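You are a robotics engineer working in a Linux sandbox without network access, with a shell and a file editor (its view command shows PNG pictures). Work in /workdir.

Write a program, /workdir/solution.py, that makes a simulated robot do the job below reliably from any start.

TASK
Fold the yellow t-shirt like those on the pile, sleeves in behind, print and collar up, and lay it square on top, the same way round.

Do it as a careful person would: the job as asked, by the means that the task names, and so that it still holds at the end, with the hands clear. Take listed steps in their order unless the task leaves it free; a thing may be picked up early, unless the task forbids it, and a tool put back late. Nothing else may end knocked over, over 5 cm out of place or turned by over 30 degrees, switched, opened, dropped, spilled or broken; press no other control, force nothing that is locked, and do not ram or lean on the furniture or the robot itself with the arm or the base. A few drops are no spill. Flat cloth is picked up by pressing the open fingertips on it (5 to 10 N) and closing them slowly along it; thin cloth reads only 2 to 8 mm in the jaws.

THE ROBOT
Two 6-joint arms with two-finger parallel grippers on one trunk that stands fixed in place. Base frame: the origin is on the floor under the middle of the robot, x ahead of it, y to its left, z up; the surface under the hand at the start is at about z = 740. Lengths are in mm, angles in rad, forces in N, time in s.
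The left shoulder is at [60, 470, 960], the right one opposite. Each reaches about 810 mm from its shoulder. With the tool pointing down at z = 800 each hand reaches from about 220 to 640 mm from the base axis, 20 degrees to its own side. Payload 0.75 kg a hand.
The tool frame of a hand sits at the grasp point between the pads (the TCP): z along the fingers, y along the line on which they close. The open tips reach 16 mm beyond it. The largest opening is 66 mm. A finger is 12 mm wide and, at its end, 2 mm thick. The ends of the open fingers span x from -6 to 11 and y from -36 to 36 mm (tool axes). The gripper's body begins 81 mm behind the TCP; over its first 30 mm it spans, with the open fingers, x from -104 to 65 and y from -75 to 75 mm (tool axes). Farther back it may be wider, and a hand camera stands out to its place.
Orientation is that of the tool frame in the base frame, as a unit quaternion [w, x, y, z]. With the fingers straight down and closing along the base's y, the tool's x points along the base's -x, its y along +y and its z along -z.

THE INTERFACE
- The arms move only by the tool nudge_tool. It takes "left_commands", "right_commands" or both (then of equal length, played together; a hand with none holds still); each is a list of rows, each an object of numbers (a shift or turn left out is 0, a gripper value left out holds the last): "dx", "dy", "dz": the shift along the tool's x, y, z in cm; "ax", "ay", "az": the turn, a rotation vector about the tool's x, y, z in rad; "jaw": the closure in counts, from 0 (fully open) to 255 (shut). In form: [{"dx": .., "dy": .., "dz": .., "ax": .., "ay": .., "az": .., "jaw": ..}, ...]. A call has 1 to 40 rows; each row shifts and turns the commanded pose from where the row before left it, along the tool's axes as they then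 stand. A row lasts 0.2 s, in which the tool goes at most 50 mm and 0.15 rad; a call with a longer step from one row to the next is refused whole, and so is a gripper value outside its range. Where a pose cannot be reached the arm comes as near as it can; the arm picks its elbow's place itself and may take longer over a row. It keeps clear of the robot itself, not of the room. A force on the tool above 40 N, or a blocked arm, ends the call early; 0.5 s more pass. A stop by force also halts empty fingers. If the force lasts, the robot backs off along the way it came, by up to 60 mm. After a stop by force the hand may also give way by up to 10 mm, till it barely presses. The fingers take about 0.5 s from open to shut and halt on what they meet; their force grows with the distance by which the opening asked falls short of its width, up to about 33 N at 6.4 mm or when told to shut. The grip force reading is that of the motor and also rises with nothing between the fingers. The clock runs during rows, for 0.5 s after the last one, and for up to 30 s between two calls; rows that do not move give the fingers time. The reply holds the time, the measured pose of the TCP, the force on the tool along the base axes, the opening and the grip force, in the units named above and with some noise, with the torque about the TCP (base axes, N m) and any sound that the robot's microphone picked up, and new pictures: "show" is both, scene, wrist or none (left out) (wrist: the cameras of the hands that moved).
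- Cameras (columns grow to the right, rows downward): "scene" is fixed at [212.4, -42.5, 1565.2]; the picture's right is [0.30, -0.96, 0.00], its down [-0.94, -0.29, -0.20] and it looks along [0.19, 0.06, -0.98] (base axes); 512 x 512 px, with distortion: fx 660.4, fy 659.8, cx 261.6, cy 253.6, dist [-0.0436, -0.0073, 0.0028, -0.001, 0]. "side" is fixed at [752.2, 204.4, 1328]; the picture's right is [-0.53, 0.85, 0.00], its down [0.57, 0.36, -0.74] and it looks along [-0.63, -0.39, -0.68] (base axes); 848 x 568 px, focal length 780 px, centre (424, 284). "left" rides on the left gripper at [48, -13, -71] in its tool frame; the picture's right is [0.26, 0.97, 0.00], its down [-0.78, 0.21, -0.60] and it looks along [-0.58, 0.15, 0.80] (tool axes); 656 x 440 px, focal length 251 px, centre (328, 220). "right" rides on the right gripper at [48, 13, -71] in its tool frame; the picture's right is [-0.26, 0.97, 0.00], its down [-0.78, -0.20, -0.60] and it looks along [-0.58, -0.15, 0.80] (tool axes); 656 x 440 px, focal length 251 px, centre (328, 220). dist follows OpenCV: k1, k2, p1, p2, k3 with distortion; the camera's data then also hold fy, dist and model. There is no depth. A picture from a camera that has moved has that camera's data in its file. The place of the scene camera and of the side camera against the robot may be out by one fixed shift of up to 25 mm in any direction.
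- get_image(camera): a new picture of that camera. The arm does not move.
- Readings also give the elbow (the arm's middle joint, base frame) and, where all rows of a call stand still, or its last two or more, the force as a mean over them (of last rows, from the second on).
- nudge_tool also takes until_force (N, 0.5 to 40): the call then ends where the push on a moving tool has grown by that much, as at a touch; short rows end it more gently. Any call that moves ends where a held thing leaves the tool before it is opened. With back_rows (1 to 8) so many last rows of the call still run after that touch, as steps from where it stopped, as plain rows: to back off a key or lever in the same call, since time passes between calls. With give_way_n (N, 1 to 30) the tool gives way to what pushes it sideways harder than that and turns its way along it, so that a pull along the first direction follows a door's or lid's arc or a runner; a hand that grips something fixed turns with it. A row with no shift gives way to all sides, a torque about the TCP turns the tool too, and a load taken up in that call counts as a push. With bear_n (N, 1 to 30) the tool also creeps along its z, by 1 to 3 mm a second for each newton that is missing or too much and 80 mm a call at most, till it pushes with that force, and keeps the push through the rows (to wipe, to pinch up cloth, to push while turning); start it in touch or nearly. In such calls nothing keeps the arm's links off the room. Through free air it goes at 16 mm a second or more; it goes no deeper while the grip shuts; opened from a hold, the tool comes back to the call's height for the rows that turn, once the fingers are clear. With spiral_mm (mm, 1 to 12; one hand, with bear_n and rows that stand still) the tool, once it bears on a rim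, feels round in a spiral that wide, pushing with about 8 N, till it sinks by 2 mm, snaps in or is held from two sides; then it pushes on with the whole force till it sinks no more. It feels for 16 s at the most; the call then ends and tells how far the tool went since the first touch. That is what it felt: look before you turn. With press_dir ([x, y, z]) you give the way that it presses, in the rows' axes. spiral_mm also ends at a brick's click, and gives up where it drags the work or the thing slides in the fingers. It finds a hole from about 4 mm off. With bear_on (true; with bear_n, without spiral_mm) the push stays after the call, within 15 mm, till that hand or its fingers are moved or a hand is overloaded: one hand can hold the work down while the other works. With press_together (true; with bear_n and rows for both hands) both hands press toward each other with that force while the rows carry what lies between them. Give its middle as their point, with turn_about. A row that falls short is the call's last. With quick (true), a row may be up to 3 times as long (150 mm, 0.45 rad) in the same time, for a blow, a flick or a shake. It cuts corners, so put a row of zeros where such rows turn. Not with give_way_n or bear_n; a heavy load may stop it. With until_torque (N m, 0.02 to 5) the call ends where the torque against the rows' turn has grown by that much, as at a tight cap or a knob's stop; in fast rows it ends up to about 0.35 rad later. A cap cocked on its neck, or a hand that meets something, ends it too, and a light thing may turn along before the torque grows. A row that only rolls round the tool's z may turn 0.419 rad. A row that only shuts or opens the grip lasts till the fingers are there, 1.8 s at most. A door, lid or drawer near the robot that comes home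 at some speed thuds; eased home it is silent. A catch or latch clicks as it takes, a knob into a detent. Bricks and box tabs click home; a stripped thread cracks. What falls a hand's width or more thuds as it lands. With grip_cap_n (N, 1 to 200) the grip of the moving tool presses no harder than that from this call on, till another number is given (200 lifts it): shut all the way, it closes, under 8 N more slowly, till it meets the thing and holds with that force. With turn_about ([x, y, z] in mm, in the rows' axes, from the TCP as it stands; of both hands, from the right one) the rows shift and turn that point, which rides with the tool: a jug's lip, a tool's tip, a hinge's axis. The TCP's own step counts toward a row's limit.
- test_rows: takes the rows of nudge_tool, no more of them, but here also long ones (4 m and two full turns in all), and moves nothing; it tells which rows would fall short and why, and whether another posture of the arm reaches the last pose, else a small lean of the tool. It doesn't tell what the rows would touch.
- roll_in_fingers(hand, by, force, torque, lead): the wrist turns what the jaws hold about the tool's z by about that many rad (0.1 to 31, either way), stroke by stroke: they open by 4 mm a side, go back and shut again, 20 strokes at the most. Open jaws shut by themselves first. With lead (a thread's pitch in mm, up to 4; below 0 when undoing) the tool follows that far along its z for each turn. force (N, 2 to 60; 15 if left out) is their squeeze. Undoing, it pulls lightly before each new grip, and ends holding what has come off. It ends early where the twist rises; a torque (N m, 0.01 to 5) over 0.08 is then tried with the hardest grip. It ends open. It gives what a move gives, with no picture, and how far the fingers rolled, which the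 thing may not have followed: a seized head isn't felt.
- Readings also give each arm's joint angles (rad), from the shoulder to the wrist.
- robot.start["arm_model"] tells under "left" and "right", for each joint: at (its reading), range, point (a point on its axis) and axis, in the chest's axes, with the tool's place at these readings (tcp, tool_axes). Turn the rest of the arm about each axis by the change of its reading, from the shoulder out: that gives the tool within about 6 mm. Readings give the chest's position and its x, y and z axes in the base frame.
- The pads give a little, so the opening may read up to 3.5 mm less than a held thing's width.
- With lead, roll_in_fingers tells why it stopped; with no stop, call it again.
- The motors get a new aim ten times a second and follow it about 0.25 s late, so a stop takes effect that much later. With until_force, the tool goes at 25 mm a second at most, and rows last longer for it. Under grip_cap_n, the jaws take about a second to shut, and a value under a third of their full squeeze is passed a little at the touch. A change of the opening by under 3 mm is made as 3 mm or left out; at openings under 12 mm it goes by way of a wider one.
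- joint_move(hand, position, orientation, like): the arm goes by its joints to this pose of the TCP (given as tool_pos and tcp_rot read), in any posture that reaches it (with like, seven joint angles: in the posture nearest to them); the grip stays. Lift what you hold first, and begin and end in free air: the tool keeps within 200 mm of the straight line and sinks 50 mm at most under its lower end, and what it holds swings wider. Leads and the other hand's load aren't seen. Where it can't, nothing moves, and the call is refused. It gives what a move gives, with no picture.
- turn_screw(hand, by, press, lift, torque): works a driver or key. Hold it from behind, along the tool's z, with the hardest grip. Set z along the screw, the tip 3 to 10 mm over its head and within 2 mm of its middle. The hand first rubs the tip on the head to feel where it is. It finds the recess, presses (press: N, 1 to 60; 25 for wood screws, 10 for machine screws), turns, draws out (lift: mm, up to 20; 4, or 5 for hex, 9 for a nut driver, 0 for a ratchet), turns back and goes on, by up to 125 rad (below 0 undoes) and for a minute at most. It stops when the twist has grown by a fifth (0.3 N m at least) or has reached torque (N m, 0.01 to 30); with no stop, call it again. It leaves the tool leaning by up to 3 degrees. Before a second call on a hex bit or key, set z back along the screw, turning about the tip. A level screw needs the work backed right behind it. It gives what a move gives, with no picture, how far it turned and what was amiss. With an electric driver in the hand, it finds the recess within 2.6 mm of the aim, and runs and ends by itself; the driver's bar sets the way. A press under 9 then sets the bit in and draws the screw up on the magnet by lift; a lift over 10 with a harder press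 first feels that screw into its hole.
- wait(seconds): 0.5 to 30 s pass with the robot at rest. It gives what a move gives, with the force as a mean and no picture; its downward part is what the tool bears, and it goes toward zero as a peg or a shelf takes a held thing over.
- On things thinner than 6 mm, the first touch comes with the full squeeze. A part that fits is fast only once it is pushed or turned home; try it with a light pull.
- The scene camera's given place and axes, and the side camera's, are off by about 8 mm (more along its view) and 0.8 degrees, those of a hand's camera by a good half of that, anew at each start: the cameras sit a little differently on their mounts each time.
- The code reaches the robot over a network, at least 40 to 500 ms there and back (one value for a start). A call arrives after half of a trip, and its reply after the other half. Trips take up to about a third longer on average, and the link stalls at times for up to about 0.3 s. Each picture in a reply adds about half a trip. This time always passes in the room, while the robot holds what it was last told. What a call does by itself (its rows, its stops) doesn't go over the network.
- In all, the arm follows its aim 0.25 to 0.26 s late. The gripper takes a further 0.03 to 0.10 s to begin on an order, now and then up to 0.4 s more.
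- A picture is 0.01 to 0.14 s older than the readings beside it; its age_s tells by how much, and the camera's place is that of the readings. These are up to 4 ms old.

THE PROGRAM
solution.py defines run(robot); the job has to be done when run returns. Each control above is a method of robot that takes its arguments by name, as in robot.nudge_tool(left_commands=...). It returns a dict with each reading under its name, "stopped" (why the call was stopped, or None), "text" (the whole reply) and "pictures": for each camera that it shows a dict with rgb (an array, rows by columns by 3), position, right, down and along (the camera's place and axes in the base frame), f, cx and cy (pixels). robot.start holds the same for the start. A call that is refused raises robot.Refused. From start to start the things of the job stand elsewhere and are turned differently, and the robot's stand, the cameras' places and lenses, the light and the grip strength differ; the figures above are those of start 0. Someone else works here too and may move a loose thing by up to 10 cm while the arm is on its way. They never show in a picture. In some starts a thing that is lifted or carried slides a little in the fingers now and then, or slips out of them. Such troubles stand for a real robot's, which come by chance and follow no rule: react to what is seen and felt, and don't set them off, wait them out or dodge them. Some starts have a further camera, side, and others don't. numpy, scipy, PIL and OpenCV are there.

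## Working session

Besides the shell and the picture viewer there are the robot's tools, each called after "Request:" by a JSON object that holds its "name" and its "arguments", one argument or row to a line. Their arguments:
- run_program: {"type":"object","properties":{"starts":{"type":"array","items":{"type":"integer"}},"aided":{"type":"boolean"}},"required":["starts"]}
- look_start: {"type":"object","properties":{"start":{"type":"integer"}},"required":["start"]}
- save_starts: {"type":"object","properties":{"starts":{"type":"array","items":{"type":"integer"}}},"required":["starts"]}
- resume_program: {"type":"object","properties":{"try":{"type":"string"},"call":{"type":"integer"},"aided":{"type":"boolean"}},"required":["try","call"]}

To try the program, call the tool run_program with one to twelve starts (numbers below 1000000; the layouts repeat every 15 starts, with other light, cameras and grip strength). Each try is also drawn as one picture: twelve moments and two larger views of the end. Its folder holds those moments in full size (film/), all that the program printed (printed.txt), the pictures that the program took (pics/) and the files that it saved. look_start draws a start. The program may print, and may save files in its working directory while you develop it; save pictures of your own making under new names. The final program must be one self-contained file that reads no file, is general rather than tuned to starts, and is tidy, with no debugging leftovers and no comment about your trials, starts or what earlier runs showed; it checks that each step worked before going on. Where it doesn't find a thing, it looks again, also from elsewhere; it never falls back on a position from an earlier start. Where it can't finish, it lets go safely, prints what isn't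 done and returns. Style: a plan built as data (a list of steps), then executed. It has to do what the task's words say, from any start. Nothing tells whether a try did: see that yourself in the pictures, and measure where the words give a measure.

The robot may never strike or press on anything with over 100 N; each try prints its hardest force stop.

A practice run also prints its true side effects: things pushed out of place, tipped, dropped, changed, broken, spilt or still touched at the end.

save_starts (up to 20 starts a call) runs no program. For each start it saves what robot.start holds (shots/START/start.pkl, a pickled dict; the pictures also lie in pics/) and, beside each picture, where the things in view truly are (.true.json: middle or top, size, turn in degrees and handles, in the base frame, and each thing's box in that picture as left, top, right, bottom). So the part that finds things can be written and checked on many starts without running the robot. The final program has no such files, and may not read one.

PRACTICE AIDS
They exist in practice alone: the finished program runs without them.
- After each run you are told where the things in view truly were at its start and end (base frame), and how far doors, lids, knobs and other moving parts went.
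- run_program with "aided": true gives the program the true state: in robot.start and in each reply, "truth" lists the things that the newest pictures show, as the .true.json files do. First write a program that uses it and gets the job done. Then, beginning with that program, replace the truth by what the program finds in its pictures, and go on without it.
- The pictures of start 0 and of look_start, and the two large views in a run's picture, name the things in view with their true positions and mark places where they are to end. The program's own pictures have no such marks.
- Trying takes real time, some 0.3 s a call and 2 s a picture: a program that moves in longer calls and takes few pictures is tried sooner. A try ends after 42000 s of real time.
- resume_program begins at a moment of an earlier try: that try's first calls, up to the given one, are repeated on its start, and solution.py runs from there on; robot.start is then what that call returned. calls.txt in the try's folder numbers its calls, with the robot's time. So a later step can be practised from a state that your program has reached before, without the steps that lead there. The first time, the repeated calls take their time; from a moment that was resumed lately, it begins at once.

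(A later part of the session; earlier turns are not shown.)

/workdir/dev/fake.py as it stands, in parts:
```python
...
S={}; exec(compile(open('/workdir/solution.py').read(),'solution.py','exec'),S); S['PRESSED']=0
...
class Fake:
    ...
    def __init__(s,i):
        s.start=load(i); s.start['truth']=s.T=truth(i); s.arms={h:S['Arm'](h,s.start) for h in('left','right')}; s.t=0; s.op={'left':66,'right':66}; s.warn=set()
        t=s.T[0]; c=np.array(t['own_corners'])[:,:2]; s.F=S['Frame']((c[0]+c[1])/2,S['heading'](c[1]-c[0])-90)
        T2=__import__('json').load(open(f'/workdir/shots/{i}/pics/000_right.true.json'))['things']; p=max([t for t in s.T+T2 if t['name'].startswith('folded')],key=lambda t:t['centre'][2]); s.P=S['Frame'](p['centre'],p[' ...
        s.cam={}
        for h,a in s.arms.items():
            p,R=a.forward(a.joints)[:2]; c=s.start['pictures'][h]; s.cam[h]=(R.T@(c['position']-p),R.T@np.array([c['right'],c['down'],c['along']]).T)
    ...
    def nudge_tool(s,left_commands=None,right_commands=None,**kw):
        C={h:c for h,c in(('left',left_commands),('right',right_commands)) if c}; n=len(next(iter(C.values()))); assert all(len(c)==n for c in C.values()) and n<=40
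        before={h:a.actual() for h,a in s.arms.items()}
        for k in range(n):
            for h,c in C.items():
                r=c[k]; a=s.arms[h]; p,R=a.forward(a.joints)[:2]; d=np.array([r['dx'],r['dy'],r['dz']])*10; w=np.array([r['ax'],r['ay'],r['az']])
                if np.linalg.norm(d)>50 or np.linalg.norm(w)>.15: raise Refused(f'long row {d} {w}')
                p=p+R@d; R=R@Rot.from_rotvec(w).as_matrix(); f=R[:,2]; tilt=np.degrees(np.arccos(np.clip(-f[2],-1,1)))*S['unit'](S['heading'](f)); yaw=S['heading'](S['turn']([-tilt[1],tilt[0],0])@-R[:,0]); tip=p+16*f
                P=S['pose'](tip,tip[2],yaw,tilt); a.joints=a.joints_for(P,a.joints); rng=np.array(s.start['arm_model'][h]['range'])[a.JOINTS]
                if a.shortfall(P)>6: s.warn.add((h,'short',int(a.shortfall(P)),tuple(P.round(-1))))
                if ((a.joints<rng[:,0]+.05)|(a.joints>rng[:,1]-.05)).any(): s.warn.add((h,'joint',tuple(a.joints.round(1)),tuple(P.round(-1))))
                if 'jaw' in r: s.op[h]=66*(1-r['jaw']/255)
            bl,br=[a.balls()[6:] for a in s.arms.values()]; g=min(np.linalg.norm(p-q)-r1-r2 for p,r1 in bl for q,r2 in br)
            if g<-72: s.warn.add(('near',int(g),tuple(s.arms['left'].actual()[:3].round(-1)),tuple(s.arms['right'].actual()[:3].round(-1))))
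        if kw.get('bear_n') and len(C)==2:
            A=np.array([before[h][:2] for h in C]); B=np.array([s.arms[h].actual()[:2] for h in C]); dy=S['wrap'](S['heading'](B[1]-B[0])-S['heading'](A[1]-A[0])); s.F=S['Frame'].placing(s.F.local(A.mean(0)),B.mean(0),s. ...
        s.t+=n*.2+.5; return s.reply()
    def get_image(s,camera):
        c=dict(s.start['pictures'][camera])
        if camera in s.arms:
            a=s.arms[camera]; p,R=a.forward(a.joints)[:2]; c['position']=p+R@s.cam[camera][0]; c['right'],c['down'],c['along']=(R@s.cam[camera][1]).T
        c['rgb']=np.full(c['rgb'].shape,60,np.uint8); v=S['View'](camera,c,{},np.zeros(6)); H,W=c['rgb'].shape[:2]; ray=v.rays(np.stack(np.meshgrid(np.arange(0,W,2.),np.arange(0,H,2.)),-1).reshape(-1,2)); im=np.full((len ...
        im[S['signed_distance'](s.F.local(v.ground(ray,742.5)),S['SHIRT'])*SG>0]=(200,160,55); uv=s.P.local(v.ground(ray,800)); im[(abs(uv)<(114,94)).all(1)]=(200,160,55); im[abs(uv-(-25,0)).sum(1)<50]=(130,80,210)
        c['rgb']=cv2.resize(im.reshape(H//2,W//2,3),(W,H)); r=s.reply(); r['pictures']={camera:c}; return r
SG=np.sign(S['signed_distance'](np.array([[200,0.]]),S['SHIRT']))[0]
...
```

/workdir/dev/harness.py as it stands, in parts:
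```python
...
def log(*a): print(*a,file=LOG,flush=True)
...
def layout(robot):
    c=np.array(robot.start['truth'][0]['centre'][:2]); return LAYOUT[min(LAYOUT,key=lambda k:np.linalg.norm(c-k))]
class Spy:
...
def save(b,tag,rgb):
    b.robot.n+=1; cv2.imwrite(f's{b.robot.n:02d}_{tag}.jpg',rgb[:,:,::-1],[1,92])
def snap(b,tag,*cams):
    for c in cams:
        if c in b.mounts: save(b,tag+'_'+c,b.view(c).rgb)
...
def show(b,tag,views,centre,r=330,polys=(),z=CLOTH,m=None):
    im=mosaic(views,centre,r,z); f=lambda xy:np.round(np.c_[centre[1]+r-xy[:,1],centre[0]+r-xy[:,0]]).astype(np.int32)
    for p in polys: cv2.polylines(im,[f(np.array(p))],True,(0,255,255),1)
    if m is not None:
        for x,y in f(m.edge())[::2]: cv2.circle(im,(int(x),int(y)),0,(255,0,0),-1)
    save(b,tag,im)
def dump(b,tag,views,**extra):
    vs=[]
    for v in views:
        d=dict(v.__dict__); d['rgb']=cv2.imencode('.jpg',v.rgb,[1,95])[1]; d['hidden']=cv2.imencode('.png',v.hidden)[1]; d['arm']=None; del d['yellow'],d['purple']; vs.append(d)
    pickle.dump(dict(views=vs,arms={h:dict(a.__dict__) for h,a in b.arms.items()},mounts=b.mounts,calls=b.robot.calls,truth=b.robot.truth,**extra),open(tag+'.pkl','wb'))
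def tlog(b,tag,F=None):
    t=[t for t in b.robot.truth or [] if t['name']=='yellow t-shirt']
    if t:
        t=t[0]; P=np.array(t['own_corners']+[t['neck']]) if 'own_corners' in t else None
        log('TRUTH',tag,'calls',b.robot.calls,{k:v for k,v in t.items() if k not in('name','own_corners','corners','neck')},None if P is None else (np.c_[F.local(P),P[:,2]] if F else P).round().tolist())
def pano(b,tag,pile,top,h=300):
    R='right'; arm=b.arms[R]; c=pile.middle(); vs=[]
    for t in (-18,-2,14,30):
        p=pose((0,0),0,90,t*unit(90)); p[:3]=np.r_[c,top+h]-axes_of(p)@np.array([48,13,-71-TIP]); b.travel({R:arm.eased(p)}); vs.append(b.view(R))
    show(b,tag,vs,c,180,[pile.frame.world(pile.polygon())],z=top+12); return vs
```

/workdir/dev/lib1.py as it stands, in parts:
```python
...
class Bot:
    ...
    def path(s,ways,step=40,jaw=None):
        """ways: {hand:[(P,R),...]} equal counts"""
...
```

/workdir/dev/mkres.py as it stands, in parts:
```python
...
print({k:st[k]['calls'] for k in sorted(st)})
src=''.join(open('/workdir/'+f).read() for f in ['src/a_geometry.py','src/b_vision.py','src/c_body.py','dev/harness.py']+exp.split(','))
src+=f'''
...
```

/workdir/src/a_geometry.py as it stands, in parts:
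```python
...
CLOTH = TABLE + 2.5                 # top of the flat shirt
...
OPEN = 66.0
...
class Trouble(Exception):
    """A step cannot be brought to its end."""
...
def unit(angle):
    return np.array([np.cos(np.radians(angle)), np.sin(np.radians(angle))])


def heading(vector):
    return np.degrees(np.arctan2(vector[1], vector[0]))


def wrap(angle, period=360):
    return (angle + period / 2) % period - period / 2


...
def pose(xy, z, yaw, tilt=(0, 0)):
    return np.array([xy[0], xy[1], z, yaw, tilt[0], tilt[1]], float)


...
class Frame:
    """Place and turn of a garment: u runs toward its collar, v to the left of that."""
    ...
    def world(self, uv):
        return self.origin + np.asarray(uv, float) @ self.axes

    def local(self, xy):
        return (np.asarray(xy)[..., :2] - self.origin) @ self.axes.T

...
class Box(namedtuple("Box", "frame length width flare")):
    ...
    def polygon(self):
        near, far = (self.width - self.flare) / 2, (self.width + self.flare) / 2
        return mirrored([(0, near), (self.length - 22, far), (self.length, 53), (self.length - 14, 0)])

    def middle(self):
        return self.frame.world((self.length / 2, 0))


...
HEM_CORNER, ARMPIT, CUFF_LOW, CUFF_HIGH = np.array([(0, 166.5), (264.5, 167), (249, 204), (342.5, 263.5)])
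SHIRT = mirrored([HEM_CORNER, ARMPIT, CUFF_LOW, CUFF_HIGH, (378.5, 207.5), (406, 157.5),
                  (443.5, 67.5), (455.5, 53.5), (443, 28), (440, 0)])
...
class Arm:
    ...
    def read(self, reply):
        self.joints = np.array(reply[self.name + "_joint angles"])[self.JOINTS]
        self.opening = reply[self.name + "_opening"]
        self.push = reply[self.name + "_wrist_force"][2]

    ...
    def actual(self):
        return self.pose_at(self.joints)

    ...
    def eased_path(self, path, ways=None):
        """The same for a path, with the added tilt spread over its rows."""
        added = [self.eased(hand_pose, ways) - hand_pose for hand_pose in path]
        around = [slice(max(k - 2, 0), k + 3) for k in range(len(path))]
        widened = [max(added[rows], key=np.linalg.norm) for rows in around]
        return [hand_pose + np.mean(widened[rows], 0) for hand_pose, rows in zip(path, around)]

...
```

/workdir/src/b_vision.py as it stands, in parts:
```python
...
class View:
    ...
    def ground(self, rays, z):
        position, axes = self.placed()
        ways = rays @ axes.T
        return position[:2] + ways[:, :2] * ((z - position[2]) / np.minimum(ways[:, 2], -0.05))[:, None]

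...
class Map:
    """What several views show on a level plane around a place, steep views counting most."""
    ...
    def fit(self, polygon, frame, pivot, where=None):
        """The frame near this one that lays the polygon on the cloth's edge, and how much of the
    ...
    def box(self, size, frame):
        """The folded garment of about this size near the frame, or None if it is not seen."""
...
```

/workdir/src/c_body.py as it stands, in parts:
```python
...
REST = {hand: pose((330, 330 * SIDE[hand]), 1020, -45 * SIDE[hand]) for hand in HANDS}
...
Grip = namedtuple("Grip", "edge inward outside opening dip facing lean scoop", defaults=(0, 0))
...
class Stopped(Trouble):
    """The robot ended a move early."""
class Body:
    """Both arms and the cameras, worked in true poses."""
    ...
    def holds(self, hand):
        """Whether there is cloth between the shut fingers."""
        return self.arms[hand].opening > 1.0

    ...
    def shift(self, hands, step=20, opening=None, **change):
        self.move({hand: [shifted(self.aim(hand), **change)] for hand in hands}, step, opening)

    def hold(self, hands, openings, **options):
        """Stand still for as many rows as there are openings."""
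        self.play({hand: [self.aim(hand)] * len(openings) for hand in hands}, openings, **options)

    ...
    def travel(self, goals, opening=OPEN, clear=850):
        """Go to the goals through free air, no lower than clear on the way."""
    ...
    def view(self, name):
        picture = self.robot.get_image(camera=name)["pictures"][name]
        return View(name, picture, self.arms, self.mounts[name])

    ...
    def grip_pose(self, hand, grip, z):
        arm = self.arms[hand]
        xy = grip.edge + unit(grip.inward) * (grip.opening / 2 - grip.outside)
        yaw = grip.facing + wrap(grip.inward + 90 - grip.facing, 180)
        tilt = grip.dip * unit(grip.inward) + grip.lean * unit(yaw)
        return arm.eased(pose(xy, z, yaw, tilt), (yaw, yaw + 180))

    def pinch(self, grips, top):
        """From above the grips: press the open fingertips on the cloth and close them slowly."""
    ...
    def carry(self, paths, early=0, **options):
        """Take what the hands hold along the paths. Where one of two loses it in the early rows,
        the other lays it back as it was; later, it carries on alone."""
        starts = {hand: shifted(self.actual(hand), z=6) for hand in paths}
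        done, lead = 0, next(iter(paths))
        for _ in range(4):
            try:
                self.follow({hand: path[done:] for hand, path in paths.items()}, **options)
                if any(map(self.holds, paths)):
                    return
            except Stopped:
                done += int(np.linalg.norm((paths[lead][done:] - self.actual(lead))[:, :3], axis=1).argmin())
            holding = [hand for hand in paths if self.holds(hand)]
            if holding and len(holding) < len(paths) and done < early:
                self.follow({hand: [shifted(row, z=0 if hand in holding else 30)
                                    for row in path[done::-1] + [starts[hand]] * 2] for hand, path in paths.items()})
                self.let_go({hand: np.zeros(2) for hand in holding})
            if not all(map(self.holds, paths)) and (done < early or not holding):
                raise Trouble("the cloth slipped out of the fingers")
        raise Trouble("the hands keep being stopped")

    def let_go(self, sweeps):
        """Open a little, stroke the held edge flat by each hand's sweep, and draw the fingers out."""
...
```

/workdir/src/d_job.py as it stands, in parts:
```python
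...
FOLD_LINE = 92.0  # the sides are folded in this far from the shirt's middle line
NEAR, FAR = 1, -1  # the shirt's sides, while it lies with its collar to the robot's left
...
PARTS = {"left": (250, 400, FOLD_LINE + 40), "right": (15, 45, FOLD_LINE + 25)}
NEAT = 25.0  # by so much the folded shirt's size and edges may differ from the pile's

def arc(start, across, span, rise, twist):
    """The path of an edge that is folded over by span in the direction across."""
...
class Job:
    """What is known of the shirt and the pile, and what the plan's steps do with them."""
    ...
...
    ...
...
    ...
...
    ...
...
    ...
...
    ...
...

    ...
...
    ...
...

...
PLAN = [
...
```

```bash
        box = self.map.box(size, self.search(size.polygon()))
        if not box or abs(box.length - size.length) > 35 or abs(box.width - size.width) > 35:
            return False
        self.frame, self.outline, self.box = box.frame, box.polygon(), box
        return True

    def seen_as_it_was(self):
        return self.seen_folded(self.box) if self.box else self.seen_flat(self.outline)

    def observe(self, *shapes):
        """Which of the tests for a shape is the first to find the shirt. Looks from more places if need be."""
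        views = []
        for places in (LOOK, LOOK_ROUND):
            if self.map is None or views:
                views += self.body.look(self.middle(), places)
                self.map = self.mapped(views)
            for number, seen in enumerate(shapes):
                if seen():
                    return number
        raise Trouble("the shirt is not to be seen lying in a shape that can be worked on")

    def lying_out(self, frame, side):
        """The outermost point of each hand's part of a side, where that is not folded in."""
        u, v = (frame.local(self.map.edge()) * (1, side)).T
        points = {}
        for hand, (low, high, limit) in PARTS.items():
            out = np.flatnonzero((u > low) & (u < high) & (v > limit) & (v < 320))
            if len(out) > 8:
                k = out[v[out].argmax()]
                points[hand] = frame.world((u[k], side * v[k]))
        return points

    def approach(self, goals, **options):
        """Go above the cloth and make sure that it has not been moved meanwhile. Gives the views."""
        self.body.travel(goals, **options)
        views = {name: self.body.view(name) for name in [*goals, "scene"]}
        before, self.map = self.map, None
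        if before and before.differs(views.values()):
            if before.differs(self.body.look(self.middle())):
                raise Trouble("the shirt has been moved")
            self.body.travel(goals, **options)
        return views

    def survey_pile(self, places):
        """The pile, looked for at one place after the other, or None."""
        self.body.travel({"left": REST["left"]})
        for place in places:
            views = self.body.look(np.array(place), LOOK_AHEAD, ["right"])
            patch = Map(views, place, 300, TABLE + 60).print_patch()
            pile = patch and pile_in(views + self.body.look(patch.middle, LOOK_HIGH, ["right"]), patch.middle)
            if pile:
                return pile
        return None

    # ---- handling

    def aimed(self, grip, view, top):
        """The grip, put right by how the cloth's edge lies in a close view."""
        spot = self.frame.local(grip.edge)
        thick = grip.opening == OPEN
        close, agreeing = Map([view], grip.edge, 170, top, step=1.0).fit(
            self.outline, self.frame, spot, lambda uv: np.linalg.norm(uv - spot, axis=1) < (60 if thick else 100))
        if agreeing < 0.75:
            return grip
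        shift = close.world(spot) - grip.edge
        if thick:
            return grip._replace(edge=grip.edge + unit(grip.inward) * (shift @ unit(grip.inward)))
        return grip._replace(edge=grip.edge + shift, inward=grip.inward + close.yaw - self.frame.yaw)

    def grab(self, grips, top):
        """Pinch the cloth at the grips, farther in after a miss. Gives the grips as they were taken."""
        body, taken = self.body, {}
        for miss in range(3):
            left = {hand: grip._replace(outside=grip.outside - 4 * miss)
                    for hand, grip in grips.items() if hand not in taken}
            views = self.approach({hand: body.grip_pose(hand, grip, 815) for hand, grip in left.items()}, clear=815)
            left = {hand: self.aimed(grip, views[hand], top) for hand, grip in left.items()}
            body.pinch(left, top)
            taken.update({hand: grip for hand, grip in left.items() if body.holds(hand)})
            missed = [hand for hand in grips if hand not in taken]
            if not missed:
                return taken
            body.hold(missed, [30])
            body.shift(missed, z=50)
        raise Trouble(f"the {missed[0]} hand does not get hold of the cloth")

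    # ---- the steps, each followed by its check

    def find_shirt(self):
        """Find the flat shirt, and learn from its outline where the hands and cameras truly are."""
        body = self.body
        for place in [(440, 40), (480, 200), (480, -120)]:
            views = body.look(np.array(place))
            frame = Map(views, place, 460, step=4).search(SHIRT, range(-180, 180, 4))
            views += body.look(frame.world(MIDDLE), LOOK_ROUND)
            frame, agreeing = calibrate(views, body.arms, body.mounts, frame)
            if agreeing > 0.85:
                self.frame = frame
                return

    def shirt_is_found(self):
        return self.frame is not None

    def find_pile(self):
        known = [self.pile.patch.middle] if self.pile else []
        self.found = self.survey_pile(known + [(400, -400), (420, -600), (560, -300)])
        self.pile = self.found or self.pile

    def pile_is_found(self):
        return self.found is not None

    def goal_of(self, place):
        """The frame that a place stands for, kept clear of the pile."""
        (x, y), yaw = place.middle, place.yaw
        half_span = np.abs(Frame.placing(middle_of(self.outline), (0, 0), yaw).world(self.outline)[:, 1]).max()
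        return Frame.placing(middle_of(self.outline), (x, max(y, self.pile.box.middle()[1] + half_span + 187)), yaw)

    def slide_to(self, place):
        """Press on the shirt with both hands and slide it to the place, unless it is there."""
        if self.is_at(place):
            return
        frame, goal, pivot = self.frame, self.goal_of(place), np.array(place.pivot)
        spots = {hand: np.array(spot, float) for hand, spot in place.spots.items()}
        for spot in spots.values():
            towards = unit(heading(middle_of(self.outline) - spot))
            spot += towards * np.clip(BEAM_FACE + 30 - frame.world(spot)[0], 0, 100) * 1.2
        stations = [frame, goal]
        if outline_is_flat := self.outline is SHIRT and 30 < abs(wrap(goal.yaw - frame.yaw)) < 150:
            # Pulled along the line through the hands, before and after the turn, the cloth stays flat.
            line = unit(heading(spots["left"] - spots["right"]))
            legs = np.linalg.solve(np.c_[line @ frame.axes, line @ goal.axes], goal.world(pivot) - frame.world(pivot))
            turning = goal.world(pivot - np.clip(legs[1], -60, 0) * line)
            stations[1:1] = [Frame.placing(pivot, turning, frame.yaw), Frame.placing(pivot, turning, goal.yaw)]
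        paths = self.body.sliding_paths(stations, pivot, spots, place.top)
        self.approach({hand: shifted(path[0], z=45) for hand, path in paths.items()}, opening=OPEN)
        self.body.slide(paths)
        self.frame = goal

    def is_at(self, place):
        self.observe(self.seen_as_it_was)
        goal = self.goal_of(place)
        off = np.linalg.norm(goal.world(middle_of(self.outline)) - self.middle())
        return off < 30 and abs(wrap(goal.yaw - self.frame.yaw)) < 8

    def fold_side(self, side):
        """The left hand takes the cuff and the right hand the hem's corner, and both fold them in."""
        frame, mirror, across = self.frame, np.array([1, side]), self.frame.yaw - 90 * side
        cuff = Grip(frame.world((0.2 * CUFF_LOW + 0.8 * CUFF_HIGH) * mirror),
                    frame.yaw + side * (heading(CUFF_HIGH - CUFF_LOW) - 90), 10, 28, 5, -90)
        corner = Grip(frame.world((HEM_CORNER + (19, 0)) * mirror), across, 9, 28, 5, 90)
        # For each hand: its grip, how far short of the mirrored place it ends, its last height and its twist.
        folds = {"left": (cuff, 51, 6 if side == NEAR else 16, -65 * side), "right": (corner, 16 - 3 * side, 6, 0)}
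        edge, out = self.map.edge(), self.lying_out(frame, side)
        for hand, point in out.items():
            grip, _, rise, _ = folds[hand]
            if np.linalg.norm(edge - grip.edge, axis=1).min() > 22:
                folds[hand] = (grip._replace(edge=point, inward=across), 16, rise, 0)
        if not out:
            return
        paths = {}
        for hand, grip in self.grab({hand: folds[hand][0] for hand in out}, CLOTH).items():
            _, short, rise, twist = folds[hand]
            reach = frame.local(grip.edge)[1] * side if hand == "left" else min(frame.local(out[hand])[1] * side + 5, HEM_CORNER[1])
            path = arc(self.body.actual(hand), across, 2 * (reach - FOLD_LINE) - short, rise, twist)
            paths[hand] = self.body.arms[hand].eased_path(path)
        self.body.carry(paths, early=11)
        self.body.let_go({hand: np.zeros(2) for hand in paths})

    def side_is_in(self, side):
        if side == NEAR:
            self.observe(lambda: self.seen_flat(ONE_SIDE_IN))
            self.outline = SHIRT if self.lying_out(self.frame, side) else ONE_SIDE_IN
            return self.outline is ONE_SIDE_IN
        return self.observe(self.seen_as_strip, self.seen_as_it_was) == 0

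    def seen_as_strip(self):
        frame = self.search(STRIP.polygon())
        return not self.lying_out(frame, FAR) and not self.lying_out(frame, NEAR) and self.seen_folded(STRIP)

    def fold_in_half(self):
        """Both hands take the hem and lay it on the collar."""
        body, strip = self.body, self.box
        half = max((strip.width - strip.flare) / 2 - 20, 66)
        self.grab({hand: Grip(strip.frame.world((0, SIDE[hand] * half)), strip.frame.yaw, 10, 32, 8, -90 * SIDE[hand], 24)
                   for hand in HANDS}, CLOTH + 1.5)
        along, left = strip.frame.axes
        slack = 2 * half + 4 - (body.actual("left") - body.actual("right"))[:2] @ left
        paths = {}
        for hand in HANDS:
            start = body.actual(hand)
            paths[hand] = body.arms[hand].eased_path([
                shifted(start, distance * along + min(k / 3, 1) * SIDE[hand] * slack / 2 * left, height,
                        -8 * min(k / 3, 1) * along) for k, (distance, height) in enumerate(hem_course(strip.length - 195))])
        body.carry({hand: path[:7] for hand, path in paths.items()}, early=3, piece=7)
        self.frame = Frame(strip.frame.world((-25, 0)), strip.frame.yaw)
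        body.carry({hand: path[7:] for hand, path in paths.items()})
        body.let_go({hand: 16 * along for hand in HANDS})

    def is_in_half(self):
        return self.observe(lambda: self.seen_folded(PACKET), self.seen_as_it_was) == 0

    def pile_below(self, hover):
        """The pile, shifted if its print, seen past the hanging shirt, is not where it was."""
        box, top, patch = self.pile
        for offset in [(0, -35), (60, -35), (0, 40)]:
            self.body.carry({"right": [self.body.arms["right"].eased(shifted(hover, offset, 10))] * 2}, step=18)
            seen = Map([self.body.view("right")], patch.middle, 170, top).print_patch()
            if seen and seen.area > 0.75 * patch.area:
                shift = seen.middle - patch.middle
                if np.linalg.norm(shift) > 25:
                    return Pile(box._replace(frame=Frame(box.frame.origin + shift, box.frame.yaw)), top, seen)
                break
        return self.pile

    def lay_on_pile(self):
        """The right hand lifts the shirt by its fold, turns it round and lays it down print up."""
        body, arm = self.body, self.body.arms["right"]
        self.observe(self.seen_as_it_was)
        packet = self.box
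        body.travel({"left": REST["left"]})
        self.grab({"right": Grip(packet.frame.origin, packet.frame.yaw, 6, OPEN, 10, -90, scoop=24)}, CLOTH + 6.5)
        start = body.actual("right")
        bite = packet.frame.local(start)[0]
        hanging, held = packet.length - bite, Frame(start, packet.frame.yaw)
        yaw = start[3] + 180 + wrap(self.pile.box.frame.yaw - packet.frame.yaw)

        def eased(hand_pose):
            return arm.eased(hand_pose, (hand_pose[3] + 90, hand_pose[3] - 90))

        def laying_path():
            box, top, _ = self.pile
            place = (box.length - packet.length) / 2 + bite
            room = np.linalg.norm(box.frame.world((place, 0)) - arm.shoulder[:2]) - NEAREST
            return [eased(pose(box.frame.world((place + distance - min(room, 0), 0)), top + 4 + height, yaw))
                    for distance, height in laying_course(hanging, max(room, 0))], max(room, 0)

        lift = [eased(pose(held.world((u, v)), start[2] + height, start[3] + turned, dip * unit(held.yaw + turned)))
                for u, v, height, turned, dip in lifting_course(self.pile.top + hanging + 29 - start[2])]
        body.carry({"right": lift[:4]}, step=18)
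        body.carry({"right": lift[4:]}, step=20)
        hover = laying_path()[0][0]
        body.carry({"right": [pose((430, min(hover[1], -260)), hover[2], (lift[-1][3] + yaw) / 2)]}, step=18)
        self.pile = self.pile_below(hover)
        path, room = laying_path()
        body.carry({"right": path[:1] * 2}, step=18)
        body.carry({"right": path[1:]}, piece=4, step=25)
        body.let_go({"right": -min(35, room) * unit(self.pile.box.frame.yaw)})

    def is_on_pile(self):
        """Whether the pile has grown by a shirt with its print up; says how square that lies."""
        old = self.pile
        new = self.survey_pile([old.patch.middle])
        if not new or new.top < old.top + 9:
            self.observe(self.seen_as_it_was)
            return False
        corners = old.box.frame.local(new.box.frame.world(new.box.polygon()))
        wanted = old.box.polygon()
        off = np.abs(np.r_[corners.min(0) - wanted.min(0), corners.max(0) - wanted.max(0)]).max()
        if off > NEAT or np.linalg.norm(new.patch.middle - old.patch.middle) > 2 * NEAT:
            raise Trouble(f"the shirt lies on the pile, but not square: an edge is {off:.0f} mm off")
        print(f"The shirt lies on the pile, print up, with no edge more than {off:.0f} mm off.")
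        return True


# ---------------------------------------------------------------- the plan

# Where the shirt's middle is slid to and how it is turned there, the spots on it that the hands
# press on, the point that it turns about, and the height of its top.
Place = namedtuple("Place", "middle yaw spots pivot top")
SIDE_ON = Place((510, 100), 90, {"right": (30, -100), "left": (355, 155)}, (210, -45), CLOTH)
NEARER = Place((326, 150), 90, {"right": (50, 60), "left": (400, 55)}, MIDDLE, CLOTH + 3.5)
HEM_FIRST = Place((508, 9), 1, {"right": (40, -50), "left": (365, 65)}, MIDDLE, CLOTH + 5.5)

# Where a step's check fails, the plan is taken up again so many steps back.
Step = namedtuple("Step", "what act check args back", defaults=((), 0))
PLAN = [
    Step("find the shirt", Job.find_shirt, Job.shirt_is_found),
    Step("find the pile", Job.find_pile, Job.pile_is_found),
    Step("turn the shirt side-on", Job.slide_to, Job.is_at, (SIDE_ON,)),
    Step("fold the near side and sleeve in", Job.fold_side, Job.side_is_in, (NEAR,), back=1),
    Step("draw the shirt nearer", Job.slide_to, Job.is_at, (NEARER,)),
    Step("fold the far side and sleeve in", Job.fold_side, Job.side_is_in, (FAR,), back=1),
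    Step("turn the hem to the robot", Job.slide_to, Job.is_at, (HEM_FIRST,)),
    Step("fold the hem up to the collar", Job.fold_in_half, Job.is_in_half, back=1),
    Step("look at the pile again", Job.find_pile, Job.pile_is_found),
    Step("lay the shirt on the pile", Job.lay_on_pile, Job.is_on_pile, back=1),
]
GOES = 4  # how often a step's check may fail


def attempt(job, step):
    """One go at a step. Its check looks at what has come of it, even if it broke off."""
    try:
        step.act(job, *step.args)
    except Trouble as trouble:
        print(f"Broke off the step '{step.what}': {trouble}.")
        job.map = None
        job.body.free()
    return step.check(job, *step.args)


def run(robot):
    job, index, failures = Job(robot), 0, Counter()
    try:
        while index < len(PLAN):
            if attempt(job, PLAN[index]):
                index += 1
                continue
            failures[index] += 1
            if failures[index] == GOES:
                raise Trouble(f"{GOES} goes did not do it")
            index -= PLAN[index].back
    except Trouble as trouble:
        print(f"Gave up: {trouble}. Not done: " + "; ".join(step.what for step in PLAN[index:]) + ".")
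    try:
        job.body.free()
        job.body.travel(REST)
    except Trouble as trouble:
        print(f"The hands are not back at rest: {trouble}.")
EOF
```

```text
(no output)
```

```bash
cd /workdir; for t in "A left" "A right" "B left" "B right" "H left" "H right" "F right"; do echo -n "$t: "; grep -h "^$t local" runs/014_start*/log.txt | sed 's/.*local//' | tr '\n' ';'; echo; done
```

```text
A left:  [12.2  1.7] 2.1 1.0; [ 7.  -4.9] 3.9 1.0; [10.7  0.7] 2.0 1.0; [8.9 0.5] 2.2 1.0; [8.7 1.1] 2.2 1.0; [ 4.  -2.7] 3.4 1.0; [ 8.6 -0.9] 2.0 1.0; [ 3.1 -1. ] 0.7 1.0; [ 8.3 -2.4] 3.5 1.0; [ 3.9 -2.5] 3.6 1.0; [ 2.8 -1.2] 0.3 1.0; [ 6.7 -6.8] 4.3 1.0;
A right:  [11.7 10.6] -0.5 1.0; [13.   6.3] 0.8 1.0; [ 9.8 10.5] -0.4 1.0; [10.4  9.5] -0.2 1.0; [ 9.5 13.3] -0.4 1.0; [16.2 10.6] 0.8 1.0; [ 9.1 11.9] -0.5 1.0; [1.7 4.6] -0.6 1.0; [15.   9.6] 0.2 1.0; [12.3  5.9] 1.1 1.0; [5.3 3.3] 0.7 1.0; [13.5  4.9] 1.0 1.0;
B left:  [-1.1 -0.7] -0.1 1.0; [0. 2.] -0.0 1.0; [1.9 0.6] -0.0 1.0; [-0.7  0.3] 0.4 1.0; [-1.  -0.4] -0.1 1.0; [1.8 0.1] -0.5 1.0; [0.  0.7] 0.1 1.0; [ 0.7 -0.7] -0.1 1.0; [-0.3 -0. ] 0.0 1.0; [-0.1  0.9] 0.0 1.0; [-0.5 -0.2] 0.7 1.0; [-0.5  0.3] 0.0 1.0;
B right:  [-0.8  5.5] 0.3 1.0; [1.7 8.8] 1.9 1.0; [1.6 5.9] 0.7 1.0; [2.9 5.6] 1.2 1.0; [-0.8  5.9] 0.7 1.0; [2.6 5.8] 0.4 1.0; [4.9 9.9] 2.4 1.0; [2.4 4.4] 0.1 1.0; [2.9 8.2] 2.2 1.0; [1.2 7.1] 1.2 1.0; [1.2 1.3] -0.3 1.0; [0.2 6.9] 1.1 1.0;
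H left:  [8.5 6.7] -4.7 0.85; [7.4 2.9] -3.8 1.0; [ 8.9 -0.2] -3.3 0.93; [8.4 3. ] -4.1 0.94; [11.9  8.4] -6.6 0.82; [12.7  9.5] -5.9 0.86; [15.5 -1.7] -6.9 0.89; [ 7.7 -0.9] -4.8 0.84; [7.2 4.3] -3.4 1.0; [11.4 11.3] -6.1 0.97; [ 8.3 -0.8] -4.5 0.91; [7.9 5.6] -3.1 0.87;
H right:  [-3.4  0.5] -4.3 0.85; [-5.4  1.3] -5.2 1.0; [-1.5  4.7] -4.2 1.0; [-1.7  1.1] -4.2 1.0; [-3.5  7.9] -5.4 0.86; [0.8 5.2] -4.6 1.0; [-8.9  9.9] -6.9 0.77; [-2.6 -3.2] -4.7 0.85; [-2.2 -7.7] -3.4 0.91; [-2.9 -7.3] -5.4 0.89; [-2.4  2.9] -4.3 0.99; [0.4 1.6] -2.5 1.0;
F right:  [-4.  -0.1] 3.3 1.0; [-5.9 -0.3] 0.3 1.0; [-1.2  0. ] 0.9 1.0; [-3.3 -0. ] 0.7 1.0; [-0.6  0.1] -1.6 1.0; [-0.1  0. ] 1.1 1.0; [-3.  0.] -4.5 1.0; [0.4 0. ] 0.6 1.0; [-3.1  0.2] -2.6 1.0; [-2.   0.1] -0.7 1.0; [-2.1 -0. ] 0.3 1.0; [-1.8 -0. ] 1.5 1.0;
```

```bash
cd /workdir; python3 - <<'EOF'
def sub(path, old, new):
    s=open(path).read(); assert s.count(old)==1,(path,old,s.count(old)); open(path,'w').write(s.replace(old,new))
d='src/d_job.py'; s=open(d).read()
i,j=s.index('    def fold_side(self, side):'),s.index('    def side_is_in(')
s=s[:i]+'''    def fold_side(self, side):
        """The left hand takes the cuff and the right hand the hem's corner, and both fold them in."""
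        frame, mirror, across = self.frame, np.array([1, side]), self.frame.yaw - 90 * side
        usual = {"left": Grip(frame.world((0.2 * CUFF_LOW + 0.8 * CUFF_HIGH) * mirror),
                              frame.yaw + side * (heading(CUFF_HIGH - CUFF_LOW) - 90), 10, 28, 5, -90),
                 "right": Grip(frame.world((HEM_CORNER + (19, 0)) * mirror), across, 9, 28, 5, 90)}
        edge, grips, swings = self.map.edge(), {}, {}
        for hand, outermost in self.lying_out(frame, side).items():
            grips[hand], swings[hand] = usual[hand], SWINGS[side][hand]
            if np.linalg.norm(edge - usual[hand].edge, axis=1).min() > 25:
                grips[hand] = usual[hand]._replace(edge=outermost, inward=across)
                swings[hand] = swings[hand]._replace(short=14, twist=0)
        if not grips:
            return
        self.grab(grips, CLOTH)
        paths = {}
        for hand, (short, rise, twist) in swings.items():
            span = 2 * (side * frame.local(grips[hand].edge)[1] - FOLD_LINE) - short
            paths[hand] = self.body.arms[hand].eased_path(arc(self.body.actual(hand), across, span, rise, twist))
        self.body.carry(paths, early=11)
        self.body.let_go({hand: np.zeros(2) for hand in paths})

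'''+s[j:]
i,j=s.index('    def aimed(self'),s.index('    # ---- the steps')
s=s[:i]+'''    def aimed(self, grip, view, top, at_corner):
        """The grip, put right by how the cloth's edge lies in a close view. Away from a corner the
        view tells nothing about the place along the edge."""
        spot, inward = self.frame.local(grip.edge), unit(grip.inward)
        close, agreeing = Map([view], grip.edge, 170, top, step=1.0).fit(
            self.outline, self.frame, spot, lambda uv: np.linalg.norm(uv - spot, axis=1) < (100 if at_corner else 60))
        if agreeing < 0.75:
            return grip
        if at_corner:
            return grip._replace(edge=close.world(spot), inward=grip.inward + close.yaw - self.frame.yaw)
        return grip._replace(edge=grip.edge + inward * ((close.world(spot) - grip.edge) @ inward))

    def grab(self, grips, top, at_corner=True):
        """Pinch the cloth at the grips; a hand that misses it tries again farther in."""
        body = self.body
        for _ in range(3):
            views = self.approach({hand: body.grip_pose(hand, grip, 815) for hand, grip in grips.items()}, clear=815)
            body.pinch({hand: self.aimed(grip, views[hand], top, at_corner) for hand, grip in grips.items()}, top)
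            grips = {hand: grip._replace(outside=grip.outside - 4)
                     for hand, grip in grips.items() if not body.holds(hand)}
            if not grips:
                return
            body.hold(grips, [30])
            body.shift(grips, z=50)
        raise Trouble("the fingers do not get hold of the cloth")

'''+s[j:]
open(d,'w').write(s)
sub(d,'''NEAT = 25.0''','''# How each hand folds its part: how far short of the mirrored place it ends, how high, and its twist.
Swing = namedtuple("Swing", "short rise twist")
SWINGS = {NEAR: {"left": Swing(63, 6, -65), "right": Swing(13, 6, 0)},
          FAR: {"left": Swing(51, 16, 65), "right": Swing(18, 6, 0)}}
NEAT = 25.0''')
sub(d,'if outline_is_flat := self.outline is SHIRT and 30','if self.outline is SHIRT and 30')
sub(d,', opening=OPEN)\n        self.body.slide',')\n        self.body.slide')
sub(d,'''        self.frame = Frame(strip.frame.world((-25, 0)), strip.frame.yaw)
''','')
sub(d,'''        self.grab({"right": Grip(packet.frame.origin, packet.frame.yaw, 6, OPEN, 10, -90, scoop=24)}, CLOTH + 6.5)
''','''        fold = Grip(packet.frame.origin, packet.frame.yaw, 6, OPEN, 10, -90, scoop=24)
        self.grab({"right": fold}, CLOTH + 6.5, at_corner=False)
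''')
sub(d,'''        self.observe(self.seen_as_it_was)
        packet = self.box
        body.travel({"left": REST["left"]})
''','''        self.observe(self.seen_as_it_was)
        self.make_room()
        packet = self.box
''')
sub(d,'''        self.body.travel({"left": REST["left"]})
        for place in places:''','''        for place in places:''')
sub(d,'''    def find_pile(self):
        known = [self.pile.patch.middle] if self.pile else []
        self.found = self.survey_pile(known + [(400, -400), (420, -600), (560, -300)])
        self.pile = self.found or self.pile

    def pile_is_found(self):
        return self.found is not None
''','''    def make_room(self):
        self.body.travel({"left": REST["left"]})

    def pile_is_found(self):
        known = [self.pile.patch.middle] if self.pile else []
        found = self.survey_pile(known + [(400, -400), (420, -600), (560, -300)])
        self.pile = found or self.pile
        return found is not None
''')
s=open(d).read().replace('Job.find_pile, Job.pile_is_found','Job.make_room, Job.pile_is_found'); open(d,'w').write(s)
sub('src/c_body.py','''        done, lead = 0, next(iter(paths))
        for _ in range(4):''','''        done, lead = 0, next(iter(paths))
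        for _ in range(3):''')
EOF
cat > dev/over.py <<'EOF'
# ======== overlay: logs and pictures round the real job
_attempt=attempt; TAGS=dict(zip([s.what for s in PLAN],'cal pile turned foldA slid foldB back half pile2 end'.split())); V={}
def attempt(job,step):
    tag=TAGS[step.what]; job.tag=tag; b=job.body; log('STEP',tag)
    try: ok=_attempt(job,step)
    finally:
        if tag=='end' and getattr(job,'laid',0):
            pile,top=job.pile.box,job.pile.top; views=pano(b,'end',pile,top); dump(b,'end',views+job.pviews,box=(pile.frame.origin,pile.frame.yaw,*pile[1:]),top=top); tlog(b,'end',pile.frame); ptruth(b)
            b.travel({'right':b.arms['right'].eased(pose(pile.middle()+(30,235),top+60,-90,12*unit(-90)))},clear=900); save(b,'low',b.view('right').rgb[::-1,::-1]); snap(b,'last','side')
    log('CHECK',tag,ok,job.frame and (job.middle().round(1),round(job.frame.yaw,1)),job.box and np.array(job.box[1:]))
    if tag.startswith('pile'): log('pile',job.pile.box.middle(),round(job.pile.box.frame.yaw,1),np.array(job.pile.box[1:]),job.pile.top,job.pile.patch); ptruth(b)
    elif tag not in('cal','end'):
        show(b,tag,job.views,job.middle(),330 if not job.box else 260,[job.frame.world(job.outline)],m=job.map); tlog(b,tag,job.frame)
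        if not ok or tag=='half': dump(b,tag+('' if ok else '_bad'),job.views,frame=(job.frame.origin,job.frame.yaw))
    return ok
def ptruth(b): log('PILETRUTH',[(t['centre'],t.get('yaw')) for t in b.robot.truth or [] if t['name'].startswith('folded')])
def wrapm(cls,name,before=None,after=None):
    f=getattr(cls,name)
    def g(self,*a,**k):
        if before: before(self,*a,**k)
        r=f(self,*a,**k)
        if after: after(self,r,*a,**k)
        return r
    setattr(cls,name,g)
wrapm(Job,'mapped',lambda j,views:setattr(j,'views',views))
wrapm(Job,'aimed',None,lambda j,r,g,*a:log(j.tag,'local',r.edge-g.edge,round(r.inward-g.inward,1)))
wrapm(Map,'differs',None,lambda m,r,v:r and (log('DIFFERS',len(v)),print('differs',len(v))))
wrapm(Map,'fit',None,lambda m,r,*a:m.step>1 and log('  fit',round(r[1],2)))
wrapm(Map,'box',None,lambda m,r,*a:log('  box',r and np.array(r[1:])))
wrapm(Map,'print_patch',None,lambda m,r:log('  patch',r))
wrapm(Job,'lying_out',None,lambda j,r,f,s:log('  out',s,{h:f.local(p) for h,p in r.items()}))
JOB=[]
def _letgo(b,sw):
    j=JOB[0]
    if j.tag=='end': snap(b,'F2','right','side'); tlog(b,'F2',j.pile.box.frame); j.laid=1
wrapm(Body,'let_go',_letgo)
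wrapm(Job,'pile_below',lambda j,h:snap(j.body,'Fup','side'))
_pile_in=pile_in
def pile_in(views,near):
    JOB[0].pviews=views; r=_pile_in(views,near); log('  pile_in',r and (r.box.middle(),round(r.box.frame.yaw,1),r.top)); return r
wrapm(Job,'__init__',None,lambda j,r,robot:JOB.append(j))
_run=run
def run(robot):
    k=layout(robot); V.update(VARIANTS.get(k,{})); log(k,V); setup(V); _run(Spy(robot))
EOF
cat > dev/v16.py <<'EOF'
VARIANTS={7:{},12:{},13:{},4:dict(beyond=0),5:dict(beyond=0),6:dict(beyond=30,push=8),8:dict(beyond=30,push=8),3:dict(side=1),9:dict(side=1),10:dict(side=1,scoop=10),11:dict(beyond=0,d=10,sag=22),14:dict(beyond=10,d=10,sag=22)}
def setup(v):
    global laying_course
    def laying_course(hanging,room):
        beyond=min(v.get('beyond',20),room); d=v.get('d',25); push=v.get('push',4)
        slope=np.linspace((hanging+d-6,hanging-18),(10-beyond,20),13); slope[:,1]-=v.get('sag',0)*np.sin(np.linspace(0,np.pi,13)); slope[:,1]=np.maximum(slope[:,1],20)
        return [(hanging+d,hanging+25),(hanging+d,hanging+5),*slope,(5-beyond,17),(-beyond,15),(-beyond/2,14),(0,14),(push,13),(push,13)]
    if v.get('side'): PLAN[-1]=PLAN[-1]._replace(act=lay_side)
def lay_side(self):
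    body,arm=self.body,self.body.arms['right']; self.observe(self.seen_as_it_was); self.make_room(); P=self.box; u=102
    self.grab({'right':Grip(P.frame.world((u,-P.width/2)),P.frame.yaw+90,6,OPEN,10,0,scoop=V.get('scoop',22))},CLOTH+6.5,at_corner=False)
    a=body.actual('right'); bite=P.frame.local(a)[1]+P.width/2; L=P.width-bite; log('bite',bite); box,top,_=self.pile; F=Frame(a,P.frame.yaw)
    eased=lambda p:arm.eased(p,(p[3],p[3]+180))
    lift=[eased(pose(F.world((0,s)),a[2]+z,a[3],k*unit(F.yaw+90))) for s,z,k in [(0,10,10),(3,30,8),(10,60,5),(18,100,0),(15,140,0),(0,180,0),(-40,top+L+35-a[2],0)]]
    body.carry({'right':lift[:4]},step=18); body.carry({'right':lift[4:]},step=20); snap(body,'Fup','side')
    yaw=a[3]+wrap(box.frame.yaw-P.frame.yaw); path=[eased(pose(box.frame.world((u+(box.length-P.length)/2,P.width/2-bite-s)),top+4+h,yaw)) for s,h in laying_course(L,10)]
    body.carry({'right':path[:1]*2},step=18); snap(body,'Fover','side'); body.carry({'right':path[1:]},piece=4,step=25); body.let_go({'right':32*unit(box.frame.yaw+90)})
EOF
cat > mk.sh <<'EOF'
#!/bin/sh
cd /workdir
if [ $# -eq 0 ]; then cat src/a_geometry.py src/b_vision.py src/c_body.py src/d_job.py > solution.py
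else cat src/a_geometry.py src/b_vision.py src/c_body.py src/d_job.py dev/harness.py dev/over.py "$@" > solution.py; fi
EOF
python3 - <<'EOF'
s=open('/workdir/dev/fake.py').read()
# let the fake shirt take its folded shapes
s=s.replace("s.warn=set()","s.warn=set(); s.shape=S['SHIRT']; s.stage=0; s.grab=0; s.ptop=800",1)
s=s.replace("                if 'jaw' in r: s.op[h]=66*(1-r['jaw']/255)\n","""                if 'jaw' in r:
                    s.op[h]=66*(1-r['jaw']/255)
                    if s.op[h]<1: s.grab=1
                    elif s.grab and h=='right':
                        s.grab=0; s.stage+=1; s.shape=[S['ONE_SIDE_IN'],S['STRIP'].polygon(),S['PACKET'].polygon(),S['PACKET'].polygon()*.001][s.stage-1]
                        if s.stage==3: s.F=S['Frame'](s.F.world((88,0)),s.F.yaw)
                        if s.stage==4: s.ptop=825
""")
s=s.replace("742.5)),S['SHIRT'])*SG","742.5)),s.shape)*SG").replace("v.ground(ray,800)","v.ground(ray,s.ptop)").replace("if kw.get('bear_n') and len(C)==2:","if kw.get('bear_n') and len(C)==2 and not s.grab:")
open('/workdir/dev/fake.py','w').write(s)
EOF
./mk.sh dev/v16.py; time NW=20 python3 dev/fake.py 5; grep -v '^#' tmp/fake/log.txt | cut -c1-170
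```

```text
The shirt lies on the pile, print up, with no edge more than 1 mm off.
5 time 317 warnings 3
    ('left', 'short', 7, ((270.0), (80.0), (760.0), (-90.0), (10.0), (-20.0)))
    ('left', 'short', 7, ((570.0), (250.0), (820.0), (-120.0), (-0.0), (0.0)))
    ('right', 'short', 8, ((560.0), (-70.0), (770.0), (90.0), (0.0), (30.0)))
5 {'beyond': 0}
STEP cal
CHECK cal True (array([410.1, -37.8]), -0.8) None
STEP pile
  patch Patch(middle=array([ 298.1, -476.3]), area=np.float64(4844.0))
  patch Patch(middle=array([ 298.2, -476.3]), area=np.float64(4848.0))
  box [230.9 186.3  -2.1]
  pile_in (array([ 323.8, -477. ]), 1.4, 801)
CHECK pile True (array([410.1, -37.8]), -0.8) None
pile [ 323.8 -477. ] 1.4 [230.9 186.3  -2.1] 801 Patch(middle=array([ 298.2, -476.3]), area=np.float64(4848.0))
PILETRUTH [([323.0, -476.0, 792.0], -89.0), ([336.0, -476.0, 771.0], -88.0), ([328.0, -472.0, 750.0], -90.0)]
STEP turned
  fit 1.0
  fit 1.0
CHECK turned True (array([510.4, 100. ]), 89.9) None
TRUTH turned calls 84 {'centre': [414.0, -38.0, 742.0], 'top_z': 748.0, 'lies_open': 1.0, 'box': [72, 25, 456, 392]} [[-74.0, 330.0, 742.0], [259.0, 325.0, 742.0], [340.0
STEP foldA
  out 1 {'left': array([339.1, 261.1]), 'right': array([ 43.4, 167. ])}
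foldA local [-0.4 -0.5] 0.1
foldA local [ 0.3 -0.5] 0.2
  fit 1.0
  out 1 {}
CHECK foldA True (array([510.5, 100. ]), 89.9) None
TRUTH foldA calls 109 {'centre': [414.0, -38.0, 742.0], 'top_z': 748.0, 'lies_open': 1.0, 'box': [72, 25, 456, 392]} [[-74.0, 330.0, 742.0], [259.0, 326.0, 742.0], [340.0
STEP slid
  fit 1.0
  fit 1.0
CHECK slid True (array([326.2, 150.1]), 90.0) None
TRUTH slid calls 132 {'centre': [414.0, -38.0, 742.0], 'top_z': 748.0, 'lies_open': 1.0, 'box': [72, 25, 456, 392]} [[-123.0, 146.0, 742.0], [210.0, 141.0, 742.0], [290.0
STEP foldB
  out -1 {'left': array([ 341.5, -261.3]), 'right': array([  43.5, -166.7])}
foldB local [-0.2 -0.2] 0.1
foldB local [ 0.2 -0.3] 0.1
  out -1 {}
  out 1 {}
  box [446.7 185.6  -0.7]
CHECK foldB True (array([326. , 145.7]), 90.0) [446.7 185.6  -0.7]
TRUTH foldB calls 157 {'centre': [414.0, -38.0, 742.0], 'top_z': 748.0, 'lies_open': 1.0, 'box': [72, 25, 456, 392]} [[-123.0, 146.0, 742.0], [210.0, 141.0, 742.0], [290.
STEP back
  box [446.7 185.6  -0.7]
  box [446.2 184.9   0.2]
CHECK back True (array([507.6,   8.8]), 1.0) [446.2 184.9   0.2]
TRUTH back calls 181 {'centre': [414.0, -38.0, 742.0], 'top_z': 748.0, 'lies_open': 1.0, 'box': [72, 25, 456, 392]} [[-108.0, -204.0, 742.0], [-97.0, 129.0, 742.0], [252.
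STEP half
half local [-0.5  0.4] 0.1
half local [-0.2 -0.8] -0.0
  box [220.7 183.6  -2.2]
CHECK half True (array([482.8,   8.4]), 0.7) [220.7 183.6  -2.2]
TRUTH half calls 208 {'centre': [414.0, -38.0, 742.0], 'top_z': 748.0, 'lies_open': 1.0, 'box': [72, 25, 456, 392]} [[-195.0, -206.0, 742.0], [-186.0, 127.0, 742.0], [163
STEP pile2
  patch Patch(middle=array([ 297.9, -476.3]), area=np.float64(4836.0))
  patch Patch(middle=array([ 298.1, -476.5]), area=np.float64(4844.0))
  box [230.4 186.4  -3.1]
  pile_in (array([ 324.3, -477. ]), 1.4, 801)
CHECK pile2 True (array([482.8,   8.4]), 0.7) [220.7 183.6  -2.2]
pile [ 324.3 -477. ] 1.4 [230.4 186.4  -3.1] 801 Patch(middle=array([ 298.1, -476.5]), area=np.float64(4844.0))
PILETRUTH [([323.0, -476.0, 792.0], -89.0), ([336.0, -476.0, 771.0], -88.0), ([328.0, -472.0, 750.0], -90.0)]
STEP end
  box [220.7 183.6  -2.2]
end local [0.7 0. ] 0.0
  patch Patch(middle=array([ 298.6, -478.7]), area=np.float64(4624.0))
TRUTH F2 calls 250 {'centre': [414.0, -38.0, 742.0], 'top_z': 748.0, 'lies_open': 1.0, 'box': [72, 25, 456, 392]} [[-22.0, 280.0, 742.0], [-9.0, 612.0, 742.0], [341.0, 68
  patch Patch(middle=array([ 305.1, -477.1]), area=np.float64(5704.0))
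  patch Patch(middle=array([ 298.2, -476.3]), area=np.float64(4888.0))
  box [230.1 185.8  -4. ]
  pile_in (array([ 324. , -477.3]), 1.7, 825)
TRUTH end calls 274 {'centre': [414.0, -38.0, 742.0], 'top_z': 748.0, 'lies_open': 1.0, 'box': [72, 25, 456, 392]} [[-22.0, 280.0, 742.0], [-9.0, 612.0, 742.0], [341.0, 6
PILETRUTH [([323.0, -476.0, 792.0], -89.0), ([336.0, -476.0, 771.0], -88.0), ([328.0, -472.0, 750.0], -90.0)]
CHECK end True (array([482.8,   8.4]), 0.7) [220.7 183.6  -2.2]
real	0m27.259s
user	0m40.517s
sys	0m1.579s
```

```bash
cd /workdir; cat >> dev/over.py <<'EOF'
_follow=Body.follow
def follow(b,ways,*a,**k):
    s=V.get('slip')
    if s and s[0]==JOB[0].tag and 'bear_n' not in k and s[1] in ways:
        del V['slip']; _follow(b,{h:w[:s[2]] for h,w in ways.items()},*a,**k); b.hold([s[1]],[25,25,25,0,0,0]); log('INJECTED'); raise Stopped('injected')
    _follow(b,ways,*a,**k)
Body.follow=follow
EOF
sed -i "s/12:{},13:{}/12:dict(slip=('foldB','right',6)),13:dict(slip=('foldA','left',7))/" dev/v16.py; ./mk.sh dev/v16.py; NW=20 python3 dev/fake.py 3 9 10 6 2>&1 | tail -40
```

```text
The shirt lies on the pile, print up, with no edge more than 1 mm off.
3 time 305 warnings 3
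    ('left', 'short', 7, ((270.0), (80.0), (760.0), (-90.0), (10.0), (-20.0)))
    ('left', 'short', 7, ((570.0), (250.0), (810.0), (-120.0), (-0.0), (0.0)))
    ('right', 'short', 7, ((560.0), (-70.0), (770.0), (90.0), (0.0), (30.0)))
The shirt lies on the pile, print up, with no edge more than 1 mm off.
9 time 292 warnings 3
    ('left', 'short', 7, ((270.0), (80.0), (760.0), (-90.0), (10.0), (-20.0)))
    ('left', 'short', 7, ((570.0), (250.0), (820.0), (-120.0), (-0.0), (0.0)))
    ('right', 'short', 7, ((560.0), (-70.0), (770.0), (90.0), (0.0), (30.0)))
The shirt lies on the pile, print up, with no edge more than 2 mm off.
10 time 287 warnings 4
    ('left', 'short', 7, ((270.0), (80.0), (760.0), (-90.0), (10.0), (-20.0)))
    ('left', 'short', 7, ((570.0), (250.0), (820.0), (-120.0), (-0.0), (0.0)))
    ('right', 'short', 6, ((560.0), (-70.0), (780.0), (90.0), (0.0), (30.0)))
    ('right', 'short', 9, ((560.0), (-70.0), (770.0), (90.0), (0.0), (30.0)))
The shirt lies on the pile, print up, with no edge more than 1 mm off.
6 time 293 warnings 3
    ('left', 'short', 7, ((270.0), (80.0), (760.0), (-90.0), (10.0), (-20.0)))
    ('left', 'short', 7, ((570.0), (250.0), (820.0), (-120.0), (-0.0), (0.0)))
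    ('right', 'short', 8, ((560.0), (-70.0), (770.0), (90.0), (0.0), (30.0)))
```

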